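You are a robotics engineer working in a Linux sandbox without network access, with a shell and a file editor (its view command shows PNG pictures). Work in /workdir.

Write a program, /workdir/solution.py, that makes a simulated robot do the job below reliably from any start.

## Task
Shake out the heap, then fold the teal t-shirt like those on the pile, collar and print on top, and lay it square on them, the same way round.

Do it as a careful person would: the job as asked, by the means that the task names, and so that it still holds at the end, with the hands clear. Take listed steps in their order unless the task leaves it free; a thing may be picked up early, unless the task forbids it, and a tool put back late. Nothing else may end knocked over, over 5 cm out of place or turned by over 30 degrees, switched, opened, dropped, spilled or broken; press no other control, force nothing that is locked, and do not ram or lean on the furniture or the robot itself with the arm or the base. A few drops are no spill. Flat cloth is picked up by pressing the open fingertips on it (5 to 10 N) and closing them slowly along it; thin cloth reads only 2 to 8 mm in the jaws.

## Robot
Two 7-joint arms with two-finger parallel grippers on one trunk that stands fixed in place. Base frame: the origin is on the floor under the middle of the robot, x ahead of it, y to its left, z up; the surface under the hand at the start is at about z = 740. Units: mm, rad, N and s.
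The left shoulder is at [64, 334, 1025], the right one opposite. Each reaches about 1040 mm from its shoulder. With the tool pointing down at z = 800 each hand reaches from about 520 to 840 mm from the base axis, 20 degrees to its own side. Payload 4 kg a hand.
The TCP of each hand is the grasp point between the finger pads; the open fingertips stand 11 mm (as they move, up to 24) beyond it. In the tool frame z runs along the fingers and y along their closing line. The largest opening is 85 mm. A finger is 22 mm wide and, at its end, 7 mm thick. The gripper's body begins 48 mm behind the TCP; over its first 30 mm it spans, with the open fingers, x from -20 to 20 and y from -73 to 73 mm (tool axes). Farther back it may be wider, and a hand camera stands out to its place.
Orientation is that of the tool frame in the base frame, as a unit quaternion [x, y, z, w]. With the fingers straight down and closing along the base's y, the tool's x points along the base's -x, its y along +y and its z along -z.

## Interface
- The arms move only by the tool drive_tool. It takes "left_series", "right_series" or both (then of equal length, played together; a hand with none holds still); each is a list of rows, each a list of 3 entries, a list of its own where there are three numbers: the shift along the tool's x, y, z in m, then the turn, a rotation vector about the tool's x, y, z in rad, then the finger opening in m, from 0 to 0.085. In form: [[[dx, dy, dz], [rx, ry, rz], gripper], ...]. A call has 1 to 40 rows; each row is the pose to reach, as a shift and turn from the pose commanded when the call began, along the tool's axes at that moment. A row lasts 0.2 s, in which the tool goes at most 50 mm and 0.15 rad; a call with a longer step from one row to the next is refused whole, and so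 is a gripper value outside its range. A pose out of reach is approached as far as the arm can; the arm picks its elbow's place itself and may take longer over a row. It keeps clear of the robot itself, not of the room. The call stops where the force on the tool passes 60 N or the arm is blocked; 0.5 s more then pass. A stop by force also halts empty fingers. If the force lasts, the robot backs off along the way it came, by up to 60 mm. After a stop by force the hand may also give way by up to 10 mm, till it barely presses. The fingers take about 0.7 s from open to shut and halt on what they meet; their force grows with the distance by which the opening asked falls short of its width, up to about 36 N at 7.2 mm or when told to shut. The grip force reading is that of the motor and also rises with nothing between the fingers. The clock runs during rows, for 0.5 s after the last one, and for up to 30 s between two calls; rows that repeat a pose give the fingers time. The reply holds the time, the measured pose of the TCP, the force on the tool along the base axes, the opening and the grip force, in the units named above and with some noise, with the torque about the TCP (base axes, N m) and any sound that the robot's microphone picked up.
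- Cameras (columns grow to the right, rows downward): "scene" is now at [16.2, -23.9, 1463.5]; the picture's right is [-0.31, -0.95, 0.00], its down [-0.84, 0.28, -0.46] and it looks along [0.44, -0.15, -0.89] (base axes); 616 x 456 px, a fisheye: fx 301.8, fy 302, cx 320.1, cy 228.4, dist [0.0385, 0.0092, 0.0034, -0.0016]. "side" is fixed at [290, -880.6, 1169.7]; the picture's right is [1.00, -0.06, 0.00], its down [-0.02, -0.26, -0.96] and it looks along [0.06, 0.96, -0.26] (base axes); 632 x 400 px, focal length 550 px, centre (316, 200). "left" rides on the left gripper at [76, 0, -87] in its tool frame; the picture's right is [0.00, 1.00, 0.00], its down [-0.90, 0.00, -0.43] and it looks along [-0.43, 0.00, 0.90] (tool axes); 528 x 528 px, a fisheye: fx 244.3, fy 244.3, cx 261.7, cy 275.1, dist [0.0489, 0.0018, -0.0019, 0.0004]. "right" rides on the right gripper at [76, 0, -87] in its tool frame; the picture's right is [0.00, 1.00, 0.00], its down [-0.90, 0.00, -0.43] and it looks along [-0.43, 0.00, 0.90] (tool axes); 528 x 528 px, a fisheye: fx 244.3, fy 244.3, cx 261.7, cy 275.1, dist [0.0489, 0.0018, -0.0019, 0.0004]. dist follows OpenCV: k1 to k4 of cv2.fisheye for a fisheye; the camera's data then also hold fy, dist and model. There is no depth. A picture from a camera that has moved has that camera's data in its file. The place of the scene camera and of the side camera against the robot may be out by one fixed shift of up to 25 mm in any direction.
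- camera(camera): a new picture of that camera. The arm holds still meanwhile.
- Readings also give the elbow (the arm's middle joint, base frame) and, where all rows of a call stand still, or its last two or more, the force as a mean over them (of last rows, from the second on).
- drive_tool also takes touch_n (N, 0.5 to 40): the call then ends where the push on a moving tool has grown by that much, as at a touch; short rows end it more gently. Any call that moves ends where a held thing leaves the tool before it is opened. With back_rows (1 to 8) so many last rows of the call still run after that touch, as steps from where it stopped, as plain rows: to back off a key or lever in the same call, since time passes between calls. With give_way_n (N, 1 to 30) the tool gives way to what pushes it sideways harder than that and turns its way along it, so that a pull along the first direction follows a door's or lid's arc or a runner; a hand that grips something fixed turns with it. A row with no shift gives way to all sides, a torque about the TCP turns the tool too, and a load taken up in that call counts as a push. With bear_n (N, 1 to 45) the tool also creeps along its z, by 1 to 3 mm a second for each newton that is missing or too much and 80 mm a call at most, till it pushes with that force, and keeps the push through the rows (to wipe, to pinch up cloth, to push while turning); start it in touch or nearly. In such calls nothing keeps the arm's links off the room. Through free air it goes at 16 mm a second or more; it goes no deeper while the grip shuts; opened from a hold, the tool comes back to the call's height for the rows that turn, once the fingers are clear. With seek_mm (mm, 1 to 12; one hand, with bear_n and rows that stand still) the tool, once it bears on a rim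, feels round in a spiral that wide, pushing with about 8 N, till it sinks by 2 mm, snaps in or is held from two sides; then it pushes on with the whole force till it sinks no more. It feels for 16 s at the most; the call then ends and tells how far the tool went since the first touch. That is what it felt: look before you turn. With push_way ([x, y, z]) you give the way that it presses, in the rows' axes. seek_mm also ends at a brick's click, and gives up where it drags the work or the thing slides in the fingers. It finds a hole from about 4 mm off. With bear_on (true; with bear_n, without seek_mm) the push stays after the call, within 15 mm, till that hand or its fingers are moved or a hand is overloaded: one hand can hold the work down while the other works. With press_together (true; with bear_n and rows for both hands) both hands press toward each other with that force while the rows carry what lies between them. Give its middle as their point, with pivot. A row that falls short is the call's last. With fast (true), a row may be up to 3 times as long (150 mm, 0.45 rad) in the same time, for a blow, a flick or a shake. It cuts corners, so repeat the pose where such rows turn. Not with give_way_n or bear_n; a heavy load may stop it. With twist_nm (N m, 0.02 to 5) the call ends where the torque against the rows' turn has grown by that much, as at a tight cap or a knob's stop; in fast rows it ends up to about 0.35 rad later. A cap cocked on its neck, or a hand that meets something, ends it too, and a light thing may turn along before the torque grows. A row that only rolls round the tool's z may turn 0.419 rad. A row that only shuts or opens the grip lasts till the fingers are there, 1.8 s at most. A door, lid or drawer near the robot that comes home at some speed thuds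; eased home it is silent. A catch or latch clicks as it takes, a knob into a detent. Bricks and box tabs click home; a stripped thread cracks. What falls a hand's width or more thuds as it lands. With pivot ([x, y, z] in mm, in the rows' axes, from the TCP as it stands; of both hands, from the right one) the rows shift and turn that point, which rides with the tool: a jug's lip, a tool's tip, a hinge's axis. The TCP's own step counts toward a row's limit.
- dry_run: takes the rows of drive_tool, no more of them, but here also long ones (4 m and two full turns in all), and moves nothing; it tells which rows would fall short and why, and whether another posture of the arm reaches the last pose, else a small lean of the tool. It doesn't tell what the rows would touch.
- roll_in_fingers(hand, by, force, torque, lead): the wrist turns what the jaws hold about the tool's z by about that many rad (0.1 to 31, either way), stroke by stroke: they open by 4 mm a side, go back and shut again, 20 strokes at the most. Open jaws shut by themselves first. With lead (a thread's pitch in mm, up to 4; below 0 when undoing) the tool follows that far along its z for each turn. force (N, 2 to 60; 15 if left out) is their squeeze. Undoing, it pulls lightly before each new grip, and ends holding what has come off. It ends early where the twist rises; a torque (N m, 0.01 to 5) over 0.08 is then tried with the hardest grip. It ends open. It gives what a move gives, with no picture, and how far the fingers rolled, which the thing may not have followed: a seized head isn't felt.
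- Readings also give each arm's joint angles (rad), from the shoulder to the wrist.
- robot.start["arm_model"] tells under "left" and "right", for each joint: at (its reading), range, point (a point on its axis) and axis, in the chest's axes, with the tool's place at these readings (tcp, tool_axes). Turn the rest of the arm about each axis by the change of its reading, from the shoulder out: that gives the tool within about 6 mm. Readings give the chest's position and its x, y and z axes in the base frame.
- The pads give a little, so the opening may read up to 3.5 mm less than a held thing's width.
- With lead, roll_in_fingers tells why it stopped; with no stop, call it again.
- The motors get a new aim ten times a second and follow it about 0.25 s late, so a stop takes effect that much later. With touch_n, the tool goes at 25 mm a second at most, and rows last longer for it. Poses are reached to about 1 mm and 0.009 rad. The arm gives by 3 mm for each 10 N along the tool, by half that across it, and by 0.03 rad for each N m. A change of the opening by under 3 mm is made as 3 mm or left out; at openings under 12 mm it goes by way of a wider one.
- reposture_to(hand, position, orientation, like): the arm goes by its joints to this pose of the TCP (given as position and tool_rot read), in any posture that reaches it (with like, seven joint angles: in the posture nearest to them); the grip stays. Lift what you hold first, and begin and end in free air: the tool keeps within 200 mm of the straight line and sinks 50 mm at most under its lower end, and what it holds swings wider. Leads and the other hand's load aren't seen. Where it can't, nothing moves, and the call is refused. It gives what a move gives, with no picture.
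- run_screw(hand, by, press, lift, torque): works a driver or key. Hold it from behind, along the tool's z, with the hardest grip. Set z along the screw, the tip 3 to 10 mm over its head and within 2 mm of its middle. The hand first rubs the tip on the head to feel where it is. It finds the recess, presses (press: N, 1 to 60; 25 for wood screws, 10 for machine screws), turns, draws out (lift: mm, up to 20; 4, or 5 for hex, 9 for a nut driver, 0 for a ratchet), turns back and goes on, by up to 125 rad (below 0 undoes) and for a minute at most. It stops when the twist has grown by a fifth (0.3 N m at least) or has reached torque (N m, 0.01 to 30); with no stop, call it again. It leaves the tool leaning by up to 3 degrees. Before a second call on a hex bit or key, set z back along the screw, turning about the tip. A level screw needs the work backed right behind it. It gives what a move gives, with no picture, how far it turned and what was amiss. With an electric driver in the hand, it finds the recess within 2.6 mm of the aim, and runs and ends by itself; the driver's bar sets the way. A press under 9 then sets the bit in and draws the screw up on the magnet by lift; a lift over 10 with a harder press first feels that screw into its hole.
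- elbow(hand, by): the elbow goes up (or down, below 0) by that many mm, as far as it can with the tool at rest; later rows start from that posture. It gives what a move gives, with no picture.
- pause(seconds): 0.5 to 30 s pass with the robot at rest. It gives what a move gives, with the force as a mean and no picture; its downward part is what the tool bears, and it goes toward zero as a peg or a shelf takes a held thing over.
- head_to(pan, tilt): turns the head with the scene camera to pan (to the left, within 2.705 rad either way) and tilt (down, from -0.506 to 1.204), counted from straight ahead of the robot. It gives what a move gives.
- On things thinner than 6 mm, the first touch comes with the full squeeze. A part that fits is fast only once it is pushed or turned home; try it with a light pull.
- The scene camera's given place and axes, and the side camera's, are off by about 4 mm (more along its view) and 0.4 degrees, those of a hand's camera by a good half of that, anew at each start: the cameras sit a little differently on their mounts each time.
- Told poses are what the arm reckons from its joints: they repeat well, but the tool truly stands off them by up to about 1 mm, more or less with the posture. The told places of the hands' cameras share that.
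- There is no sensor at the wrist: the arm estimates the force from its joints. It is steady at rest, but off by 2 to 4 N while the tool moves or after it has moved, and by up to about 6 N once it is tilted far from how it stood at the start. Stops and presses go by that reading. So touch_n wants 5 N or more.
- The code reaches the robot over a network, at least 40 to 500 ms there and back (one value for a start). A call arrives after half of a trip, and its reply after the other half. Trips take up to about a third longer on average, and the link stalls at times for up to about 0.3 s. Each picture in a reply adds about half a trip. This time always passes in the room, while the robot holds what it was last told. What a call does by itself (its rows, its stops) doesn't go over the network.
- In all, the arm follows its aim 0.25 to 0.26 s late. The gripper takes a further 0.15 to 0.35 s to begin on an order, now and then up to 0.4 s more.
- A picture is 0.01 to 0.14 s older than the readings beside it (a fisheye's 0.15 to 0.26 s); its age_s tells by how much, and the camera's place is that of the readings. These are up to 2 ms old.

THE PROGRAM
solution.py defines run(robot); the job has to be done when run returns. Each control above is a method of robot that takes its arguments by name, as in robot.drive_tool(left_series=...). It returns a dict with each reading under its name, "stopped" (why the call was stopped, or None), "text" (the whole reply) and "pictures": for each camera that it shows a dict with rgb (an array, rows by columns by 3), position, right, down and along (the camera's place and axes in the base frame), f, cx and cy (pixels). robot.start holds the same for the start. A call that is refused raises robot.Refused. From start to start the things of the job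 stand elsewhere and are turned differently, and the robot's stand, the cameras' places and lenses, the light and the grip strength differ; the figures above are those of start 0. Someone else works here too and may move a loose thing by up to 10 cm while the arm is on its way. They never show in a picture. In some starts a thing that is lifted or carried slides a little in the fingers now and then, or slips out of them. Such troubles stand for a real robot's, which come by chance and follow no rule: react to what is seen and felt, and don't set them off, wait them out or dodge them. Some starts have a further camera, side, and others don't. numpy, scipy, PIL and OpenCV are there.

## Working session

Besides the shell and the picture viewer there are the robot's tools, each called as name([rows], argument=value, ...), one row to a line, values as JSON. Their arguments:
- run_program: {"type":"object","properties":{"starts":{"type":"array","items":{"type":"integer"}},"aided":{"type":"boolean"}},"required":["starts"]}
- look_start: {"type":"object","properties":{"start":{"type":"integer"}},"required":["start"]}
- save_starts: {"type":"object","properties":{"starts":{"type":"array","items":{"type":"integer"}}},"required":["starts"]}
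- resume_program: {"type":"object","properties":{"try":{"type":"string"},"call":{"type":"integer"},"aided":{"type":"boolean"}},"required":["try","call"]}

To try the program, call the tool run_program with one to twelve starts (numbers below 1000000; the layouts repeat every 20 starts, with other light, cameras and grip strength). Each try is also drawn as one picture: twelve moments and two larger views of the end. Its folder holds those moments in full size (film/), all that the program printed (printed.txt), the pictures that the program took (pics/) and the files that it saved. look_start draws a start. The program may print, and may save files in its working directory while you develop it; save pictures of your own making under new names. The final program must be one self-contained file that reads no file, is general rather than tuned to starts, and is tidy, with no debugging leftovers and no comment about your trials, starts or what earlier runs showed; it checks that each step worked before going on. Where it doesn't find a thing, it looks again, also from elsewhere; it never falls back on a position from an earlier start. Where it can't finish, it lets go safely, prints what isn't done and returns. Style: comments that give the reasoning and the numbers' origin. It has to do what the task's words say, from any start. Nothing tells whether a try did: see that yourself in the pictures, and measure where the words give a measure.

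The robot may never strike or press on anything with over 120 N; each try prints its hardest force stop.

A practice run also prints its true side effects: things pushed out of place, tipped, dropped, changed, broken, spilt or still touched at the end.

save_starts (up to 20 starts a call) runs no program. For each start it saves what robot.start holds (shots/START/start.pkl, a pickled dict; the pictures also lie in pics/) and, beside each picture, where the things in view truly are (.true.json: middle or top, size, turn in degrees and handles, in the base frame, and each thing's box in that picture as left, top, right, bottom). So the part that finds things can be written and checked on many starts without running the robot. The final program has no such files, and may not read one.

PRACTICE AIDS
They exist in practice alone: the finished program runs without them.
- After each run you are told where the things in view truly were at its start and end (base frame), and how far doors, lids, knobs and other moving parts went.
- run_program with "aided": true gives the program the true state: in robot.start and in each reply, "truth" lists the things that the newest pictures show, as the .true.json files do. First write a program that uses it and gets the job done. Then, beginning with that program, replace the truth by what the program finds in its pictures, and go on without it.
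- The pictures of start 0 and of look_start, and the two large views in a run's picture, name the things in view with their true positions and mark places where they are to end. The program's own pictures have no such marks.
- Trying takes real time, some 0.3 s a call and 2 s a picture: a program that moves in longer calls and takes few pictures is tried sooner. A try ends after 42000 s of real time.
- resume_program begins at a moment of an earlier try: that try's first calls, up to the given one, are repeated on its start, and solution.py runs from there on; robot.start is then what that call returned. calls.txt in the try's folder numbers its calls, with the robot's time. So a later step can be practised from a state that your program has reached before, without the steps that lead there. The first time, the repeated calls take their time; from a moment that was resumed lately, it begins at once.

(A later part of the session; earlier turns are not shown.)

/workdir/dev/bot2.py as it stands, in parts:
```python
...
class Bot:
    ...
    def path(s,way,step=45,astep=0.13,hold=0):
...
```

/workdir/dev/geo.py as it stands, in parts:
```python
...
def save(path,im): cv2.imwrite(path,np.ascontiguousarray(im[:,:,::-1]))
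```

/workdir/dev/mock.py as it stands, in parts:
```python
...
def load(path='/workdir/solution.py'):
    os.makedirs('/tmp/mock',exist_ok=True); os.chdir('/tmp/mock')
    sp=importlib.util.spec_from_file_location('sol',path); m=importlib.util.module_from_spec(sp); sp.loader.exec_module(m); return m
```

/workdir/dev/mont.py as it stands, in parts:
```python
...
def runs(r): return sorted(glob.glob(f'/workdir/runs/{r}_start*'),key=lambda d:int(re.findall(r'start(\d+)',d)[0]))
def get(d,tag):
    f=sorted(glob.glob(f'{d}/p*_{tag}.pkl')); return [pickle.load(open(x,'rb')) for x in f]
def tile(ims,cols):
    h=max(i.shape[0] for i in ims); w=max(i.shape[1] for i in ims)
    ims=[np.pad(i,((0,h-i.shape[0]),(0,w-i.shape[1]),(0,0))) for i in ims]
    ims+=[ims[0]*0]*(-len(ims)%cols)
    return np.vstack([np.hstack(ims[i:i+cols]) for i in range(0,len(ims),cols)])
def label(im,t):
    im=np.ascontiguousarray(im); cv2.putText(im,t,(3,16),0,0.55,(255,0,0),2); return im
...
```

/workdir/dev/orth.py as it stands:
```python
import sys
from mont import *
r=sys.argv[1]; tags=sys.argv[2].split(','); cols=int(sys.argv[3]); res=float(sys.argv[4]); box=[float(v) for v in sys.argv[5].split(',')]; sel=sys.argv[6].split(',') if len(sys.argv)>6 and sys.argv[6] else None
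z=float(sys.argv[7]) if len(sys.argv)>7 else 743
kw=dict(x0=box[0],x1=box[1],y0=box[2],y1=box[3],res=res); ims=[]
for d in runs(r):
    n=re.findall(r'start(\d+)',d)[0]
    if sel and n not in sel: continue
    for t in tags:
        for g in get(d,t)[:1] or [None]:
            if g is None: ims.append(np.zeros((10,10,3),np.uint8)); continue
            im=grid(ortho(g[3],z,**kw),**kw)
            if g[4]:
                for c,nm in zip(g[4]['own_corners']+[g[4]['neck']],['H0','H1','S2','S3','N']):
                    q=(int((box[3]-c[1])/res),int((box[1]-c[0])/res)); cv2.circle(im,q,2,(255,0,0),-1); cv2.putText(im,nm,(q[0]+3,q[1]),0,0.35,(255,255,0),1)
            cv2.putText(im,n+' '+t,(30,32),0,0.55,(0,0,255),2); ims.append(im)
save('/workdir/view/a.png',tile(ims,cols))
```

View /workdir/view/a.png

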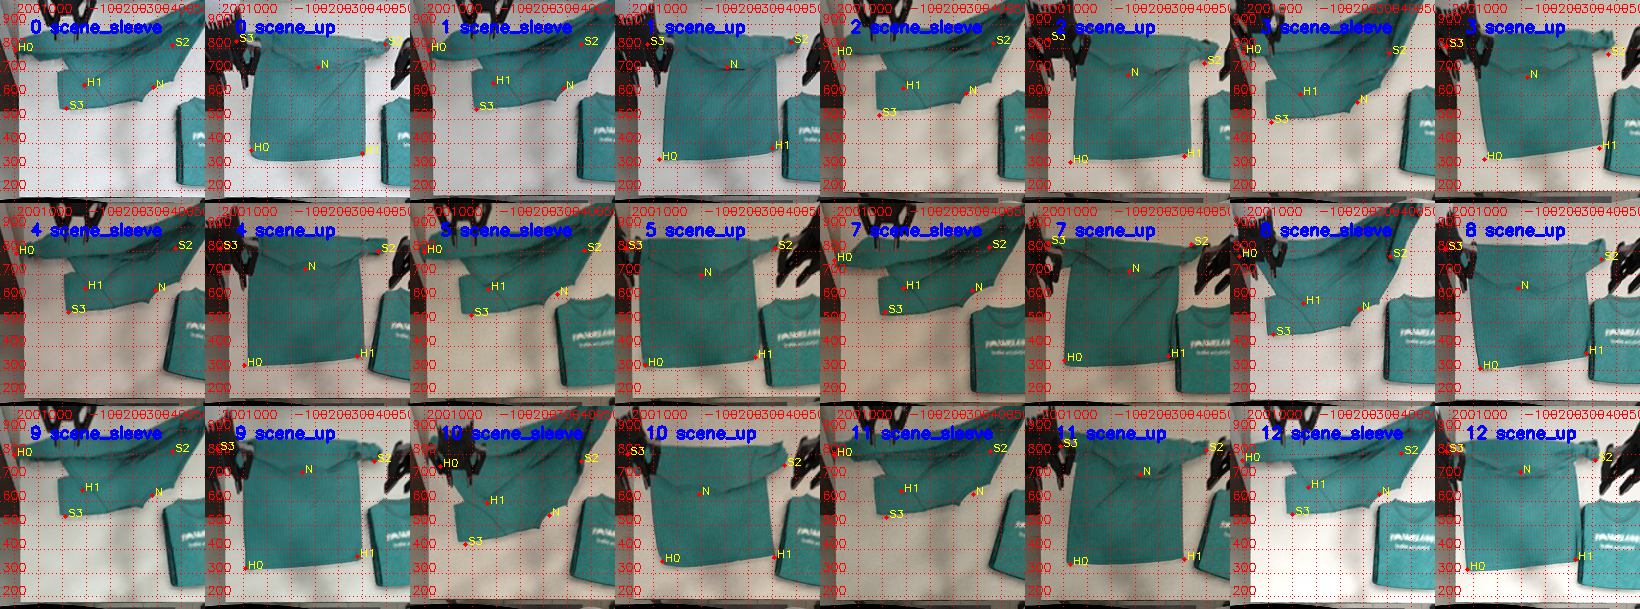

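```bash
cd /workdir/dev; python3 orth.py 006 right_heap,right_lobe 6 1.9 170,670,-400,100 0,1,3,5,8,10 748
```

```text
(no output)
```

View /workdir/view/a.png

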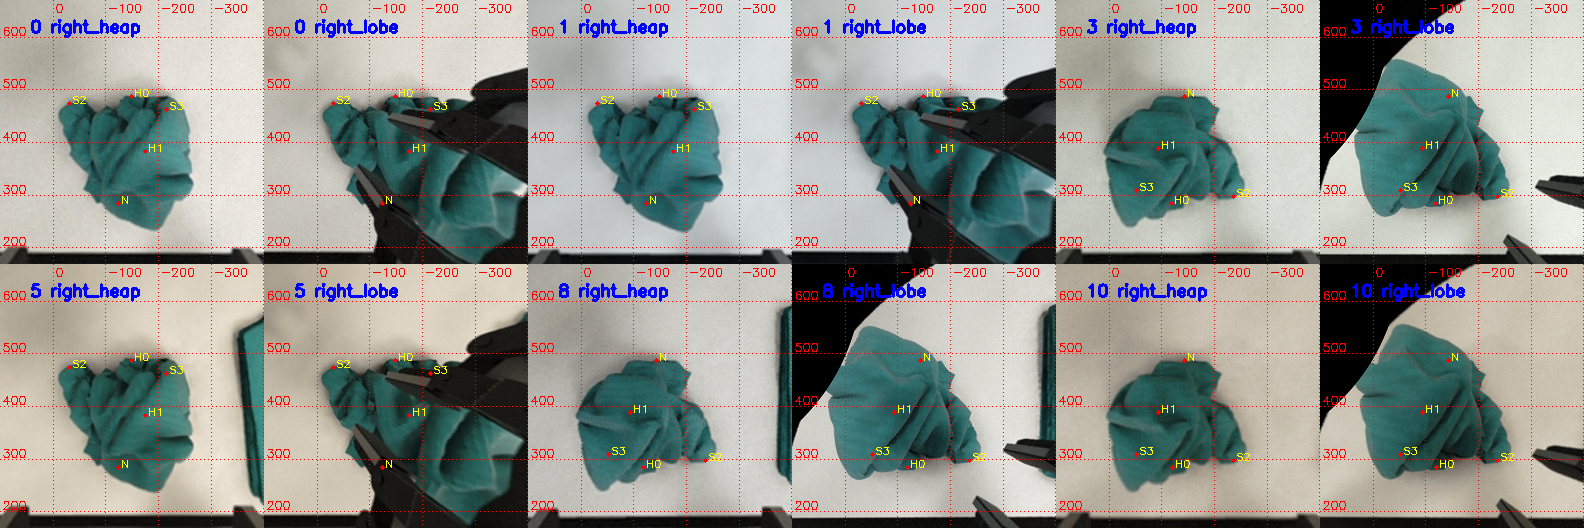

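```bash
mkdir -p /workdir/dev2; cd /workdir/dev2; cat > vision.py <<'EOF'
import numpy as np
import cv2
from scipy import ndimage
from scipy.spatial.transform import Rotation

# ---------------------------------------------------------------- measures
# Lengths are in mm and angles in degrees unless a name says otherwise.
TABLE = 740.0                    # height of the table top, from the task
TABLE_LEFT = 175.0               # its left edge, fixed against the robot
PILE_TOP = 779.0                 # two folded shirts of about 20 each

# The shirt, measured from above. t runs from the line through the two neck
# points down to the hem, s sideways from the middle of the collar.
LENGTH, HALF_BODY = 690.0, 238.0
FOLDED_LENGTH, HALF_FOLDED = 372.0, 143.0
SHOULDER = [(30, 0), (22, 45), (0, 72), (18, 88), (45, 160), (72, 205)]
SLEEVE = [(160, 355), (282, 288), (278, 238)]


class Trouble(Exception):
    """A step did not give what the next one needs."""


# ---------------------------------------------------------------- geometry
def unit(v):
    return np.asarray(v, float) / np.linalg.norm(v)


def heading(v):
    return np.degrees(np.arctan2(v[1], v[0]))


def towards(angle):
    return np.array([np.cos(np.radians(angle)), np.sin(np.radians(angle))])


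def wrap(angle):
    return (angle + 180) % 360 - 180


class Frame:
    """Where a face-up shirt lies: the point between its neck points and the
    heading from hem to collar. s counts to the left of that heading."""

    def __init__(self, origin, angle):
        self.origin, self.angle = np.array(origin, float), float(angle)
        self.up, self.left = towards(angle), towards(angle + 90)

    def at(self, t, s):
        return (self.origin - np.asarray(t, float)[..., None] * self.up
                + np.asarray(s, float)[..., None] * self.left)

    def local(self, points):
        d = np.asarray(points)[..., :2] - self.origin
        return -d @ self.up, d @ self.left


def outline(left=None, right=None, length=LENGTH):
    """The shirt's outline in (t, s); a side given a width is folded there."""
    def half(width):
        if width is None:
            return SHOULDER + SLEEVE + [(length, HALF_BODY)]
        t, s = zip(*SHOULDER)
        return ([p for p in SHOULDER if p[1] < width]
                + [(np.interp(width, s, t), width), (length, width)])
    return np.array(half(left) + [(t, -s) for t, s in half(right)[:0:-1]], float)


def rim(polygon, step=6):
    """Evenly spaced points on an outline, and the outward normal at each."""
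    points, normals = [], []
    for a, b in zip(polygon, np.roll(polygon, -1, 0)):
        n = max(1, round(np.linalg.norm(b - a) / step))
        points.append(a + (b - a) * ((np.arange(n) + 0.5) / n)[:, None])
        normals.append(np.tile(unit([a[1] - b[1], b[0] - a[0]]), (n, 1)))
    return np.vstack(points), np.vstack(normals)


# ------------------------------------------------------------------ vision
CELL = 2.0                       # maps of the table have cells of this size
CORNER = np.array([150.0, -1100.0])
GRID = np.stack(np.meshgrid(np.arange(CORNER[0], 1000, CELL),
                            np.arange(CORNER[1], 260, CELL), indexing='ij'), -1)


def project(picture, points):
    """Pixels of base-frame points in a fisheye picture (OpenCV's model)."""
    d = np.asarray(points, float) - picture['position']
    x, y, z = d @ picture['right'], d @ picture['down'], d @ picture['along']
    r = np.hypot(x, y)
    theta = np.arctan2(r, z)
    scale = theta * np.polyval([*picture['dist'][::-1], 1], theta ** 2) / np.maximum(r, 1e-9)
    return np.stack([picture['cx'] + picture['f'] * x * scale,
                     picture['cy'] + picture['fy'] * y * scale], -1).astype(np.float32)


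def sample(image, pixels):
    return cv2.remap(image, pixels[..., 0], pixels[..., 1], cv2.INTER_LINEAR, borderValue=-1)


def tealness(picture):
    """+1 on the cloth, -1 elsewhere. Teal has far less red than green (0.3 and
    more on this scale) whatever the brightness; the grey room, which is at 0,
    takes out the camera's colour cast."""
    rgb = cv2.GaussianBlur(picture['rgb'].astype(np.float32), (0, 0), 0.7)
    red, green = rgb[..., 0], rgb[..., 1]
    grey = (red > 70) & (green < 240) & (abs(green - red) < 0.2 * green)
    if grey.sum() > 500:
        red = red * np.median(green[grey] / red[grey])
    return np.clip(((green - red) / (green + red + 16) - 0.17) / 0.05, -1, 1)


def plan(pictures, z=TABLE + 4, pile=None):
    """Map of the plane at height z: +1 cloth, -1 bare, 0 not seen. Each cell
    comes from the steepest view. The pile, if given, counts as not seen."""
    points = np.dstack([GRID, np.full(GRID.shape[:2], z)])
    result = np.zeros(GRID.shape[:2], np.float32)
    best = np.zeros(GRID.shape[:2])
    for picture in pictures:
        pixels = project(picture, points)
        across, down = pixels[..., 0] - picture['cx'], pixels[..., 1] - picture['cy']
        rows, columns = picture['rgb'].shape[:2]
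        rays = points - picture['position']
        steep = -rays[..., 2] / np.linalg.norm(rays, axis=2)
        if rows == columns:
            # A hand camera: its image circle, less the rows with the fingers.
            steep *= (np.hypot(across, down) < 250) & (down < 38)
        else:
            steep *= (np.hypot(across, down) < 290) & (abs(down) < rows / 2 - 8)
        if pile is not None:
            # Its foot and its top; the lower shirt juts out at the collar.
            for height in (z, PILE_TOP):
                t, s = pile.local(picture['position']
                                  + rays * (height - picture['position'][2]) / rays[..., 2:])
                steep *= ~((t > -26) & (t < FOLDED_LENGTH + 8) & (abs(s) < HALF_FOLDED + 12))
        better = steep > best
        result[better] = sample(tealness(picture), pixels)[better]
        best[better] = steep[better]
    return result


def read(chart, points):
    return ndimage.map_coordinates(chart, np.moveaxis((points - CORNER) / CELL, -1, 0), order=1)


def disc(radius):
    n = 2 * round(radius / CELL) + 1
    return cv2.getStructuringElement(cv2.MORPH_ELLIPSE, (n, n))


def largest(mask):
    """The largest connected patch, with the print's holes filled."""
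    labels, count = ndimage.label(mask)
    if count == 0:
        return mask
    return ndimage.binary_fill_holes(labels == 1 + np.bincount(labels[labels > 0] - 1).argmax())


def cloth_in(chart):
    """The loose shirt in a map; opening by 4 drops slivers of the pile."""
    cloth = largest(cv2.morphologyEx((chart > 0).astype(np.uint8), cv2.MORPH_OPEN, disc(4)) > 0)
    if cloth.sum() * CELL ** 2 < 120 ** 2:
        raise Trouble('the shirt is not in view')
    return cloth


def fit(chart, points, normals, frame,
        stages=((20, 80, 16), (8, 18, 4), (3, 6, 1.2), (2, 2, 0.4))):
    """Lays an outline on a map, coarse to fine; a stage gives the blur and how
    far to shift and turn. The score is the mean step from cloth to bare across
    the outline: 1.3 for a perfect match, 0 for none."""
    middle = points.mean(0)
    for blur, shift, turn in stages:
        blurred = cv2.GaussianBlur(chart, (0, 0), blur / CELL)
        shifts = np.stack(np.meshgrid(*[np.linspace(-shift, shift, 11)] * 2), -1).reshape(-1, 1, 2)
        options = []
        for angle in frame.angle + np.linspace(-turn, turn, 9 if turn else 1):
            turned = Frame(Frame(frame.at(*middle), angle).at(*-middle), angle)
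            scores = (read(blurred, turned.at(*(points - normals * blur).T) + shifts)
                      - read(blurred, turned.at(*(points + normals * blur).T) + shifts)).mean(1)
            options.append((scores.max(), Frame(turned.origin + shifts[scores.argmax(), 0], angle)))
        score, frame = max(options, key=lambda option: option[0])
    return frame, score


def search_pile(chart):
    """The place in the whole map that is most like a folded shirt."""
    cloth = ndimage.binary_fill_holes(chart > 0)
    coarse = np.where(cloth, 1, -1).astype(np.float32)[::4, ::4]
    offsets = np.stack(np.meshgrid(*[np.arange(-36, 37) * 4 * CELL] * 2, indexing='ij'), -1)
    options = []
    for angle in range(-90, 90, 6):
        t, s = Frame([0, 0], angle).local(offsets)
        beyond = np.maximum(abs(t) - FOLDED_LENGTH / 2, abs(s) - HALF_FOLDED)
        kernel = np.where(beyond < 0, 1, np.where(beyond < 45, -1, 0)).astype(np.float32)
        scores = cv2.filter2D(coarse, -1, kernel / abs(kernel).sum(), borderType=cv2.BORDER_REPLICATE)
        options.append((scores.max(), GRID[::4, ::4].reshape(-1, 2)[scores.argmax()], angle))
    score, middle, angle = max(options, key=lambda option: option[0])
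    if score < 0.5:
        raise Trouble('the pile is not in view')
    # The print, which makes holes in the teal, is on the collar's half.
    t, s = Frame(middle, angle).local(GRID[cloth & (chart < 0)])
    t = t[(abs(t) < FOLDED_LENGTH / 2 - 20) & (abs(s) < HALF_FOLDED - 20)]
    if len(t) and np.median(t) > 0:
        angle = wrap(angle + 180)
    return Frame(middle + towards(angle) * FOLDED_LENGTH / 2, angle)


def corner_of(cloth, tip):
    """Where to pinch a corner, and the direction in which it points."""
    points = GRID[cloth]
    outward = unit(tip - points[np.linalg.norm(points - tip, axis=1) < 60].mean(0))
    return tip - 20 * outward, outward


def extreme(cloth, direction):
    points = GRID[cloth]
    reach = points @ unit(direction)
    return points[reach > reach.max() - 2].mean(0)


def loose_end(cloth):
    """The tip that sticks out farthest from the bulk, which is what a disc of
    70 (or less, in a thin bundle) can sweep."""
    depth = ndimage.distance_transform_edt(cloth) * CELL
    radius = min(70, 0.8 * depth.max())
    out = ndimage.distance_transform_edt(depth < radius) * cloth
    tip = GRID.reshape(-1, 2)[out.argmax()]
    return GRID[(out > out.max() - 2) & (np.linalg.norm(GRID - tip, axis=2) < 25)].mean(0)
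EOF
cat > t1.py <<'EOF'
import sys,json,pickle; sys.path.append('/workdir/dev')
from vision import *
from mont import runs,get,tile,label
from geo import save
np.set_printoptions(precision=1,suppress=True)
def truthpile(T):
    t=max([t for t in T if t['name'].startswith('folded')],key=lambda t:t['centre'][2]); a=t['yaw']+90
    return Frame(np.array(t['centre'][:2])+186*towards(a),a)
if __name__=='__main__':
  for n in range(20):
    d=pickle.load(open(f'/workdir/shots/{n}/start.pkl','rb')); T=json.load(open(f'/workdir/shots/{n}/pics/000_scene.true.json'))['things']; tp=truthpile(T)
    p=search_pile(plan([d['pictures']['scene']],765))
    f,sc=fit(plan([d['pictures']['right']],772),*rim(outline(143,143,372)),p)
    print(n,np.array(tp.local(p.at(186,0)))-[186,0],round(wrap(p.angle-tp.angle),1),'|',np.array(tp.local(f.at(186,0)))-[186,0],round(wrap(f.angle-tp.angle),1),round(sc,2))
  for d in runs('006'):
    n=int(d.split('start')[1]); tp=truthpile(json.load(open(f'/workdir/shots/{n}/pics/000_scene.true.json'))['things'])
    g=get(d,'right_heap')[0]; c=cloth_in(plan([g[3]],750,tp)); tip=loose_end(c); P,o=corner_of(c,tip); s=f'{n} lobe {P-g[4]["own_corners"][2][:2]} {heading(o):.0f}'
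    g=get(d,'left_sleeve')[0]; c=cloth_in(plan([g[3]],pile=tp)); tip=extreme(c,[-1,0.45]); P,o=corner_of(c,tip); s+=f' sleeve {tip-g[4]["own_corners"][3][:2]} {heading(o):.0f}'
    g=get(d,'left_up')[0]; g2=get(d,'right_up')[0]; c=cloth_in(plan([g[3],g2[3]],pile=tp))
    for k,sg in((0,1),(1,-1)):
        tip=extreme(c,[-1,sg*0.8]); P,o=corner_of(c,tip); s+=f' H{k} {tip-g[4]["own_corners"][k][:2]} {heading(o):.0f}'
    print(s)
EOF
python3 t1.py; python3 - <<'EOF'
import pickle
d=pickle.load(open('/workdir/shots/0/start.pkl','rb')); print({k:(type(v).__name__) for k,v in d['pictures']['left'].items()}); print(d['arm_model']['left']['range'])
EOF
```

```text
0 [ 8.  -1.9] -7.0 | [-6.  -3.2] -1.0 0.52
1 [  1.7 -20. ] -5.0 | [-9.5  5.6] -0.9 0.47
2 [ -8. -30.] -6.0 | [-14.    0.9] -0.1 0.48
3 [-17.    0.8] -6.0 | [-4.  -4.6] -0.4 0.54
{'position': 'ndarray', 'right': 'ndarray', 'down': 'ndarray', 'along': 'ndarray', 'f': 'float', 'cx': 'float', 'cy': 'float', 'fy': 'float', 'dist': 'ndarray', 'model': 'str', 'age_s': 'float', 'rgb': 'ndarray'}
[[-3.05433, 3.05433], [-2.19911, 2.19911], [-3.05433, 3.05433], [0.03491, 2.53073], [-3.05433, 3.05433], [-2.04204, 2.04204], [-3.05433, 3.05433]]Traceback (most recent call last):
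  File "/workdir/dev2/t1.py", line 12, in <module>
    p=search_pile(plan([d['pictures']['scene']],765))
  File "/workdir/dev2/vision.py", line 200, in search_pile
    raise Trouble('the pile is not in view')
vision.Trouble: the pile is not in view
```

```bash
cd /workdir/dev2; ls; cat > t2.py <<'EOF'
from t1 import *
ims=[]
for n in (0,2,4,11):
    d=pickle.load(open(f'/workdir/shots/{n}/start.pkl','rb'))
    for c,z in(('scene',765),('right',772)):
        M=plan([d['pictures'][c]],z); im=np.dstack([((M+1)*127).astype(np.uint8)]*3)[::-1,::-1]
        ims.append(label(cv2.resize(im,None,fx=.5,fy=.5,interpolation=cv2.INTER_AREA),f'{n} {c}'))
save('/workdir/view/a.png',tile(ims,4))
EOF
python3 t2.py
```

```text
t1.py
vision.py
```

View /workdir/view/a.png

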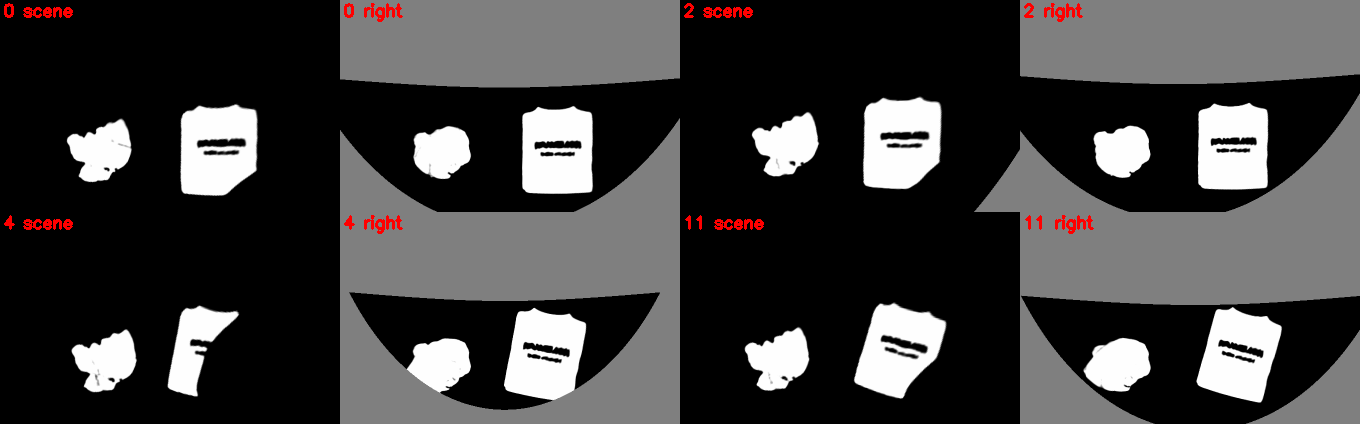

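```bash
cd /workdir/dev2; cat > t2.py <<'EOF'
from t1 import *
def local_view(pic,f,z,res=1.0,T=(-50,430),S=(-200,200)):
    t,s=np.meshgrid(np.arange(*T,res),np.arange(S[1],S[0],-res),indexing='ij'); P=np.dstack([f.at(t,s),np.full(t.shape,z)]); uv=project(pic,P)
    im=cv2.remap(pic['rgb'],uv[...,0],uv[...,1],cv2.INTER_CUBIC); return im,(lambda t,s:(int(round((S[1]-s)/res)),int(round((t-T[0])/res))))
def dots(im,px,poly,col=(255,0,0)):
    for t,s in rim(poly,7)[0]: cv2.circle(im,px(t,s),0,col,-1)
    return im
if __name__=='__main__':
  ims=[]
  for n in (12,7,5):
    d=pickle.load(open(f'/workdir/shots/{n}/start.pkl','rb')); tp=truthpile(json.load(open(f'/workdir/shots/{n}/pics/000_scene.true.json'))['things']); p=d['pictures']['right']
    im,px=local_view(p,tp,772); ims.append(label(dots(im,px,outline(143,143,372)),f'{n} cam {np.round(tp.local(p["position"]))}'))
  g=get('/workdir/runs/007_start2','right_final')[0]; tp=truthpile(json.load(open(f'/workdir/shots/2/pics/000_scene.true.json'))['things'])
  im,px=local_view(g[3],tp,792); ims.append(dots(im,px,outline(143,143,372)))
  save('/workdir/view/a.png',tile(ims,4))
EOF
python3 t2.py
```

```text
(no output)
```

View /workdir/view/a.png

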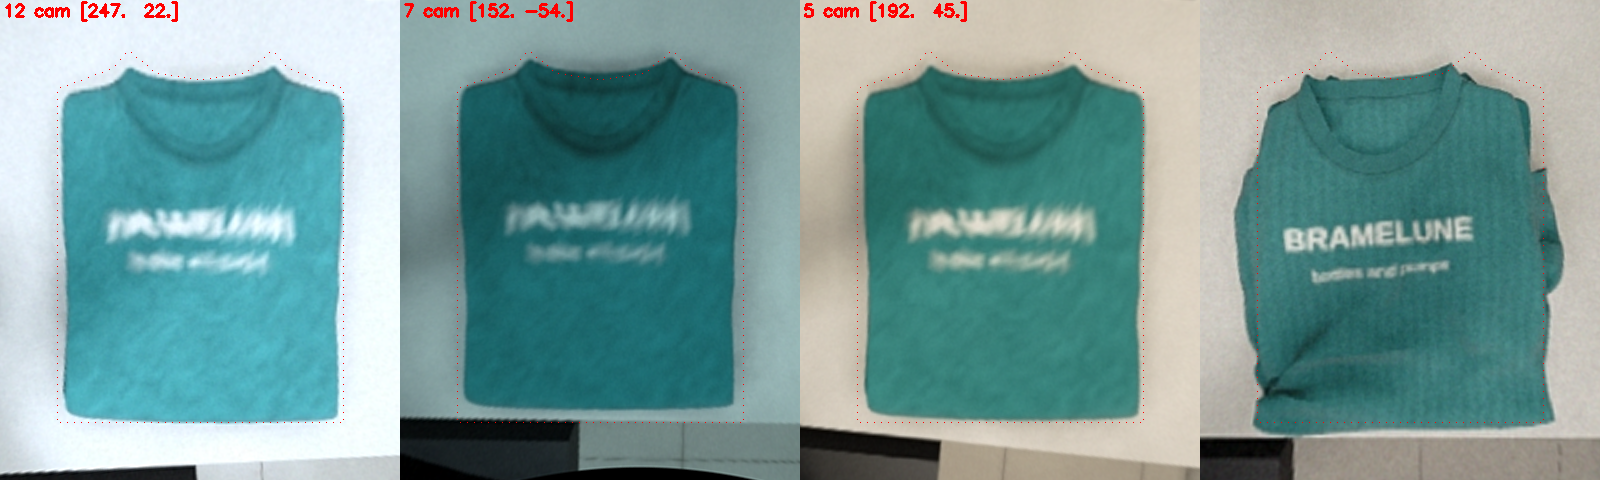

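```bash
cd /workdir/dev2; python3 - <<'EOF'
from t1 import *
for n in (12,7,11):
    for t in json.load(open(f'/workdir/shots/{n}/pics/000_scene.true.json'))['things']:
        if t['name'].startswith('folded') or n==12: print({k:v for k,v in t.items() if k!='box'})
for z in (755,770):
  R=[]
  for n in range(20):
    d=pickle.load(open(f'/workdir/shots/{n}/start.pkl','rb')); tp=truthpile(json.load(open(f'/workdir/shots/{n}/pics/000_scene.true.json'))['things']); p=d['pictures']['right']
    M=plan([p],z); T=np.arange(-40,420,1.); S=np.arange(-200,200,1.); m=largest(read(M,tp.at(*np.meshgrid(T,S,indexing='ij')))>0)
    rows=m[(T>80)&(T<320)]; l=np.median(np.where(rows,S,-999).max(1)); r=np.median(np.where(rows,S,999).min(1)); e=np.median(np.where(m[:,abs(S)<100],T[:,None],-999).max(0)); k=np.where(m,T[:,None],999).min(0)
    R.append([*tp.local(p['position']),p['position'][2],l,r,e,k[S>0].min(),k[S<0].min(),np.median(k[abs(S)<20]),np.median(k[abs(abs(S)-125)<3])])
  R=np.array(R); R=R[np.argsort(R[:,1])]; print(z); print(R[::3].round())
EOF
```

```text
{'name': 'teal t-shirt', 'centre': [393.0, -157.0, 784.0], 'corners': [[284.0, -86.0, 750.0], [330.0, -233.0, 802.0], [484.0, -228.0, 743.0], [459.0, -12.0, 747.0]], 'top_z': 884.0, 'own_corners': [[487.0, -149.0, 744.0], [383.0, -176.0, 742.0], [474.0, -32.0, 752.0], [462.0, -217.0, 741.0]], 'lies_open': 0.12, 'neck': [284.0, -126.0, 745.0]}
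{'name': 'folded teal t-shirt', 'centre': [419.0, -476.0, 769.0], 'size': [286.0, 372.0, 20.0], 'yaw': -93.0, 'tilt': 0, 'foot_top_z': [760.0, 779.0]}
{'name': 'folded teal t-shirt', 'centre': [433.0, -478.0, 749.0], 'size': [286.0, 372.0, 20.0], 'yaw': -94.0, 'tilt': 0, 'foot_top_z': [736.0, 762.0]}
{'name': 'folded teal t-shirt', 'centre': [395.0, -496.0, 769.0], 'size': [286.0, 372.0, 20.0], 'yaw': -89.0, 'tilt': 0, 'foot_top_z': [760.0, 779.0]}
{'name': 'folded teal t-shirt', 'centre': [408.0, -492.0, 749.0], 'size': [286.0, 372.0, 20.0], 'yaw': -90.0, 'tilt': 0, 'foot_top_z': [736.0, 762.0]}
{'name': 'folded teal t-shirt', 'centre': [439.0, -627.0, 769.0], 'size': [286.0, 372.0, 20.0], 'yaw': -105.0, 'tilt': 0, 'foot_top_z': [760.0, 779.0]}
{'name': 'folded teal t-shirt', 'centre': [450.0, -624.0, 749.0], 'size': [286.0, 372.0, 20.0], 'yaw': -107.0, 'tilt': 0, 'foot_top_z': [736.0, 762.0]}
755
[[ 152.  -54. 1142.  144. -137.  367.    5.    3.   18.   29.]
 [ 168.   36. 1104.  139. -147.  373.   11.    8.   23.   34.]
 [ 212.   88. 1123.  139. -147.  373.    8.    6.   21.   30.]
 [ 219.  118. 1126.  136. -150.  371.    7.    6.   21.   30.]
 [ 308.  137. 1167.  143. -142.  369.   10.    9.   23.   32.]
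 [ 241.  155. 1114.  136. -156.  372.    5.    4.   18.   27.]
 [ 247.  212. 1192.  136. -154.  367.    7.    4.   19.   29.]]
770
[[ 152.  -54. 1142.  136. -134.  359.   11.    9.   23.   35.]
 [ 168.   36. 1104.  134. -139.  365.   17.   15.   29.   40.]
 [ 212.   88. 1123.  137. -137.  367.   17.   14.   28.   38.]
 [ 219.  118. 1126.  135. -139.  364.   16.   15.   29.   38.]
 [ 308.  137. 1167.  142. -131.  367.   21.   20.   34.   42.]
 [ 241.  155. 1114.  137. -143.  367.   15.   14.   28.   36.]
 [ 247.  212. 1192.  139. -141.  363.   15.   13.   27.   38.]]
```

```bash
cd /workdir; grep -A2 "rep \|stretch\|hem up\|approach" runs/006_start2/log.txt | grep "q \|st " | cut -c1-230 | head -24; grep -h "close\|lift\|hem up" runs/006_start2/log.txt | cut -c1-220; sed -n 1,12p runs/006_start2/calls.txt | cut -c1-200
```

```text
   q [0.293, 0.265, 0.241, 1.442, -0.065, 1.44, -1.62] [0.737, 0.272, 1.138, 1.478, -0.248, 1.546, -2.749]
   st {"left": [480.0, 280.0, 1080.0, -10.0, 90.0, -100.0, 85.0]}
   q [0.293, 0.265, 0.241, 1.442, -0.063, 1.44, -1.62] [0.38, 0.239, -0.091, 1.412, 0.023, 1.494, -0.469]
   st {"left": [480.0, 280.0, 1080.0, -10.0, 90.0, -100.0, 85.0], "right": [430.0, -150.0, 1100.0, 26.0, 90.0, 26.0, 85.0]}
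   q [0.134, 0.923, -0.496, 1.71, -1.979, 0.962, -0.311] [0.134, 0.084, -0.127, 0.627, 0.045, 0.567, -0.017]
   st {"left": [551.998, -182.638, 1039.795, -80.0, 0.0, -180.0, 85.0], "right": [578.616, -205.148, 1773.275, 13.536, -17.0, 0.0, 0.0]}
   q [0.213, 0.147, 0.065, 0.794, -0.021, 1.733, -1.557] [-0.36, 0.201, -0.063, 0.721, 0.017, 1.752, 1.566]
   st {"left": [509.713, 251.789, 1350.493, -9.866, 63.0, -90.0, 0.0], "right": [510.073, -476.834, 1350.493, -18.069, 63.0, -90.0, 0.0]}
   q [-0.112, 0.138, -0.579, 0.635, 0.175, 1.674, 1.501] [-0.335, 0.103, -0.089, 0.658, 0.019, 1.667, 1.567]
   st {"left": [505.521, 199.249, 1437.358, -16.356, 49.0, 90.0, 0.0], "right": [505.439, -451.043, 1437.358, -15.202, 49.0, -90.0, 0.0]}
   q [0.471, 0.044, -0.129, 0.632, -0.002, 1.368, 1.225] [-0.63, -0.089, -0.321, 0.672, -0.157, 1.508, 1.286]
   st {"left": [463.08, 54.562, 1550.442, -34.346, 27.0, 70.0, 0.0], "right": [460.302, -390.045, 1551.5, -8.531, 30.0, -70.0, 0.0]}
#8 [   90s, 26.6] close (1 rows) | l [480.3, 280.1, 1080.4] F[-0.5, -1.0, -0.4] o85.0 | r [446.8, -35.6, 767.3] F[-1.4, 0.8, 7.8] o12.9 
#9 [  207s, 30.9] lift (18 rows) | l [620.9, 39.4, 1070.3] F[1.9, 3.2, -0.1] o85.0 | r [577.9, -205.3, 1773.9] F[0.3, 0.2, -1.3] o3.8 
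#17 [  406s, 41.5] close (1 rows) | l [551.1, -183.1, 1039.9] F[2.3, 2.4, -0.5] o3.1 | r [578.8, -204.9, 1773.2] F[0.8, 0.0, -0.3] o3.8 
#30 [  788s, 60.5] close (1 rows) | l [532.9, 0.3, 766.0] F[1.2, -0.7, 5.5] o4.5 | r [793.5, -478.5, 952.6] F[0.3, -1.1, -3.2] o3.5 
#44 [ 1254s, 88.4] close (1 rows) | l [338.4, 51.9, 765.9] F[0.8, -0.9, 7.2] o4.5 | r [363.7, -388.6, 766.2] F[0.8, 0.1, 4.7] o4.5 
#45 [ 1335s, 92.6] hem up (13 rows) | l [463.8, 55.4, 1550.5] F[2.9, 0.3, -1.6] o3.8 | r [460.6, -390.1, 1550.8] F[-0.7, 0.7, -1.5] o3.5 
1 12.4 s reposture_to
2 19.8 s reposture_to
3 21.2 s head_to
4 21.4 s camera
5 23.5 s drive_tool
6 23.6 s camera
7 25.2 s drive_tool
8 26.6 s drive_tool
9 30.9 s drive_tool
10 33.1 s drive_tool
11 33.2 s camera
12 33.5 s camera
```

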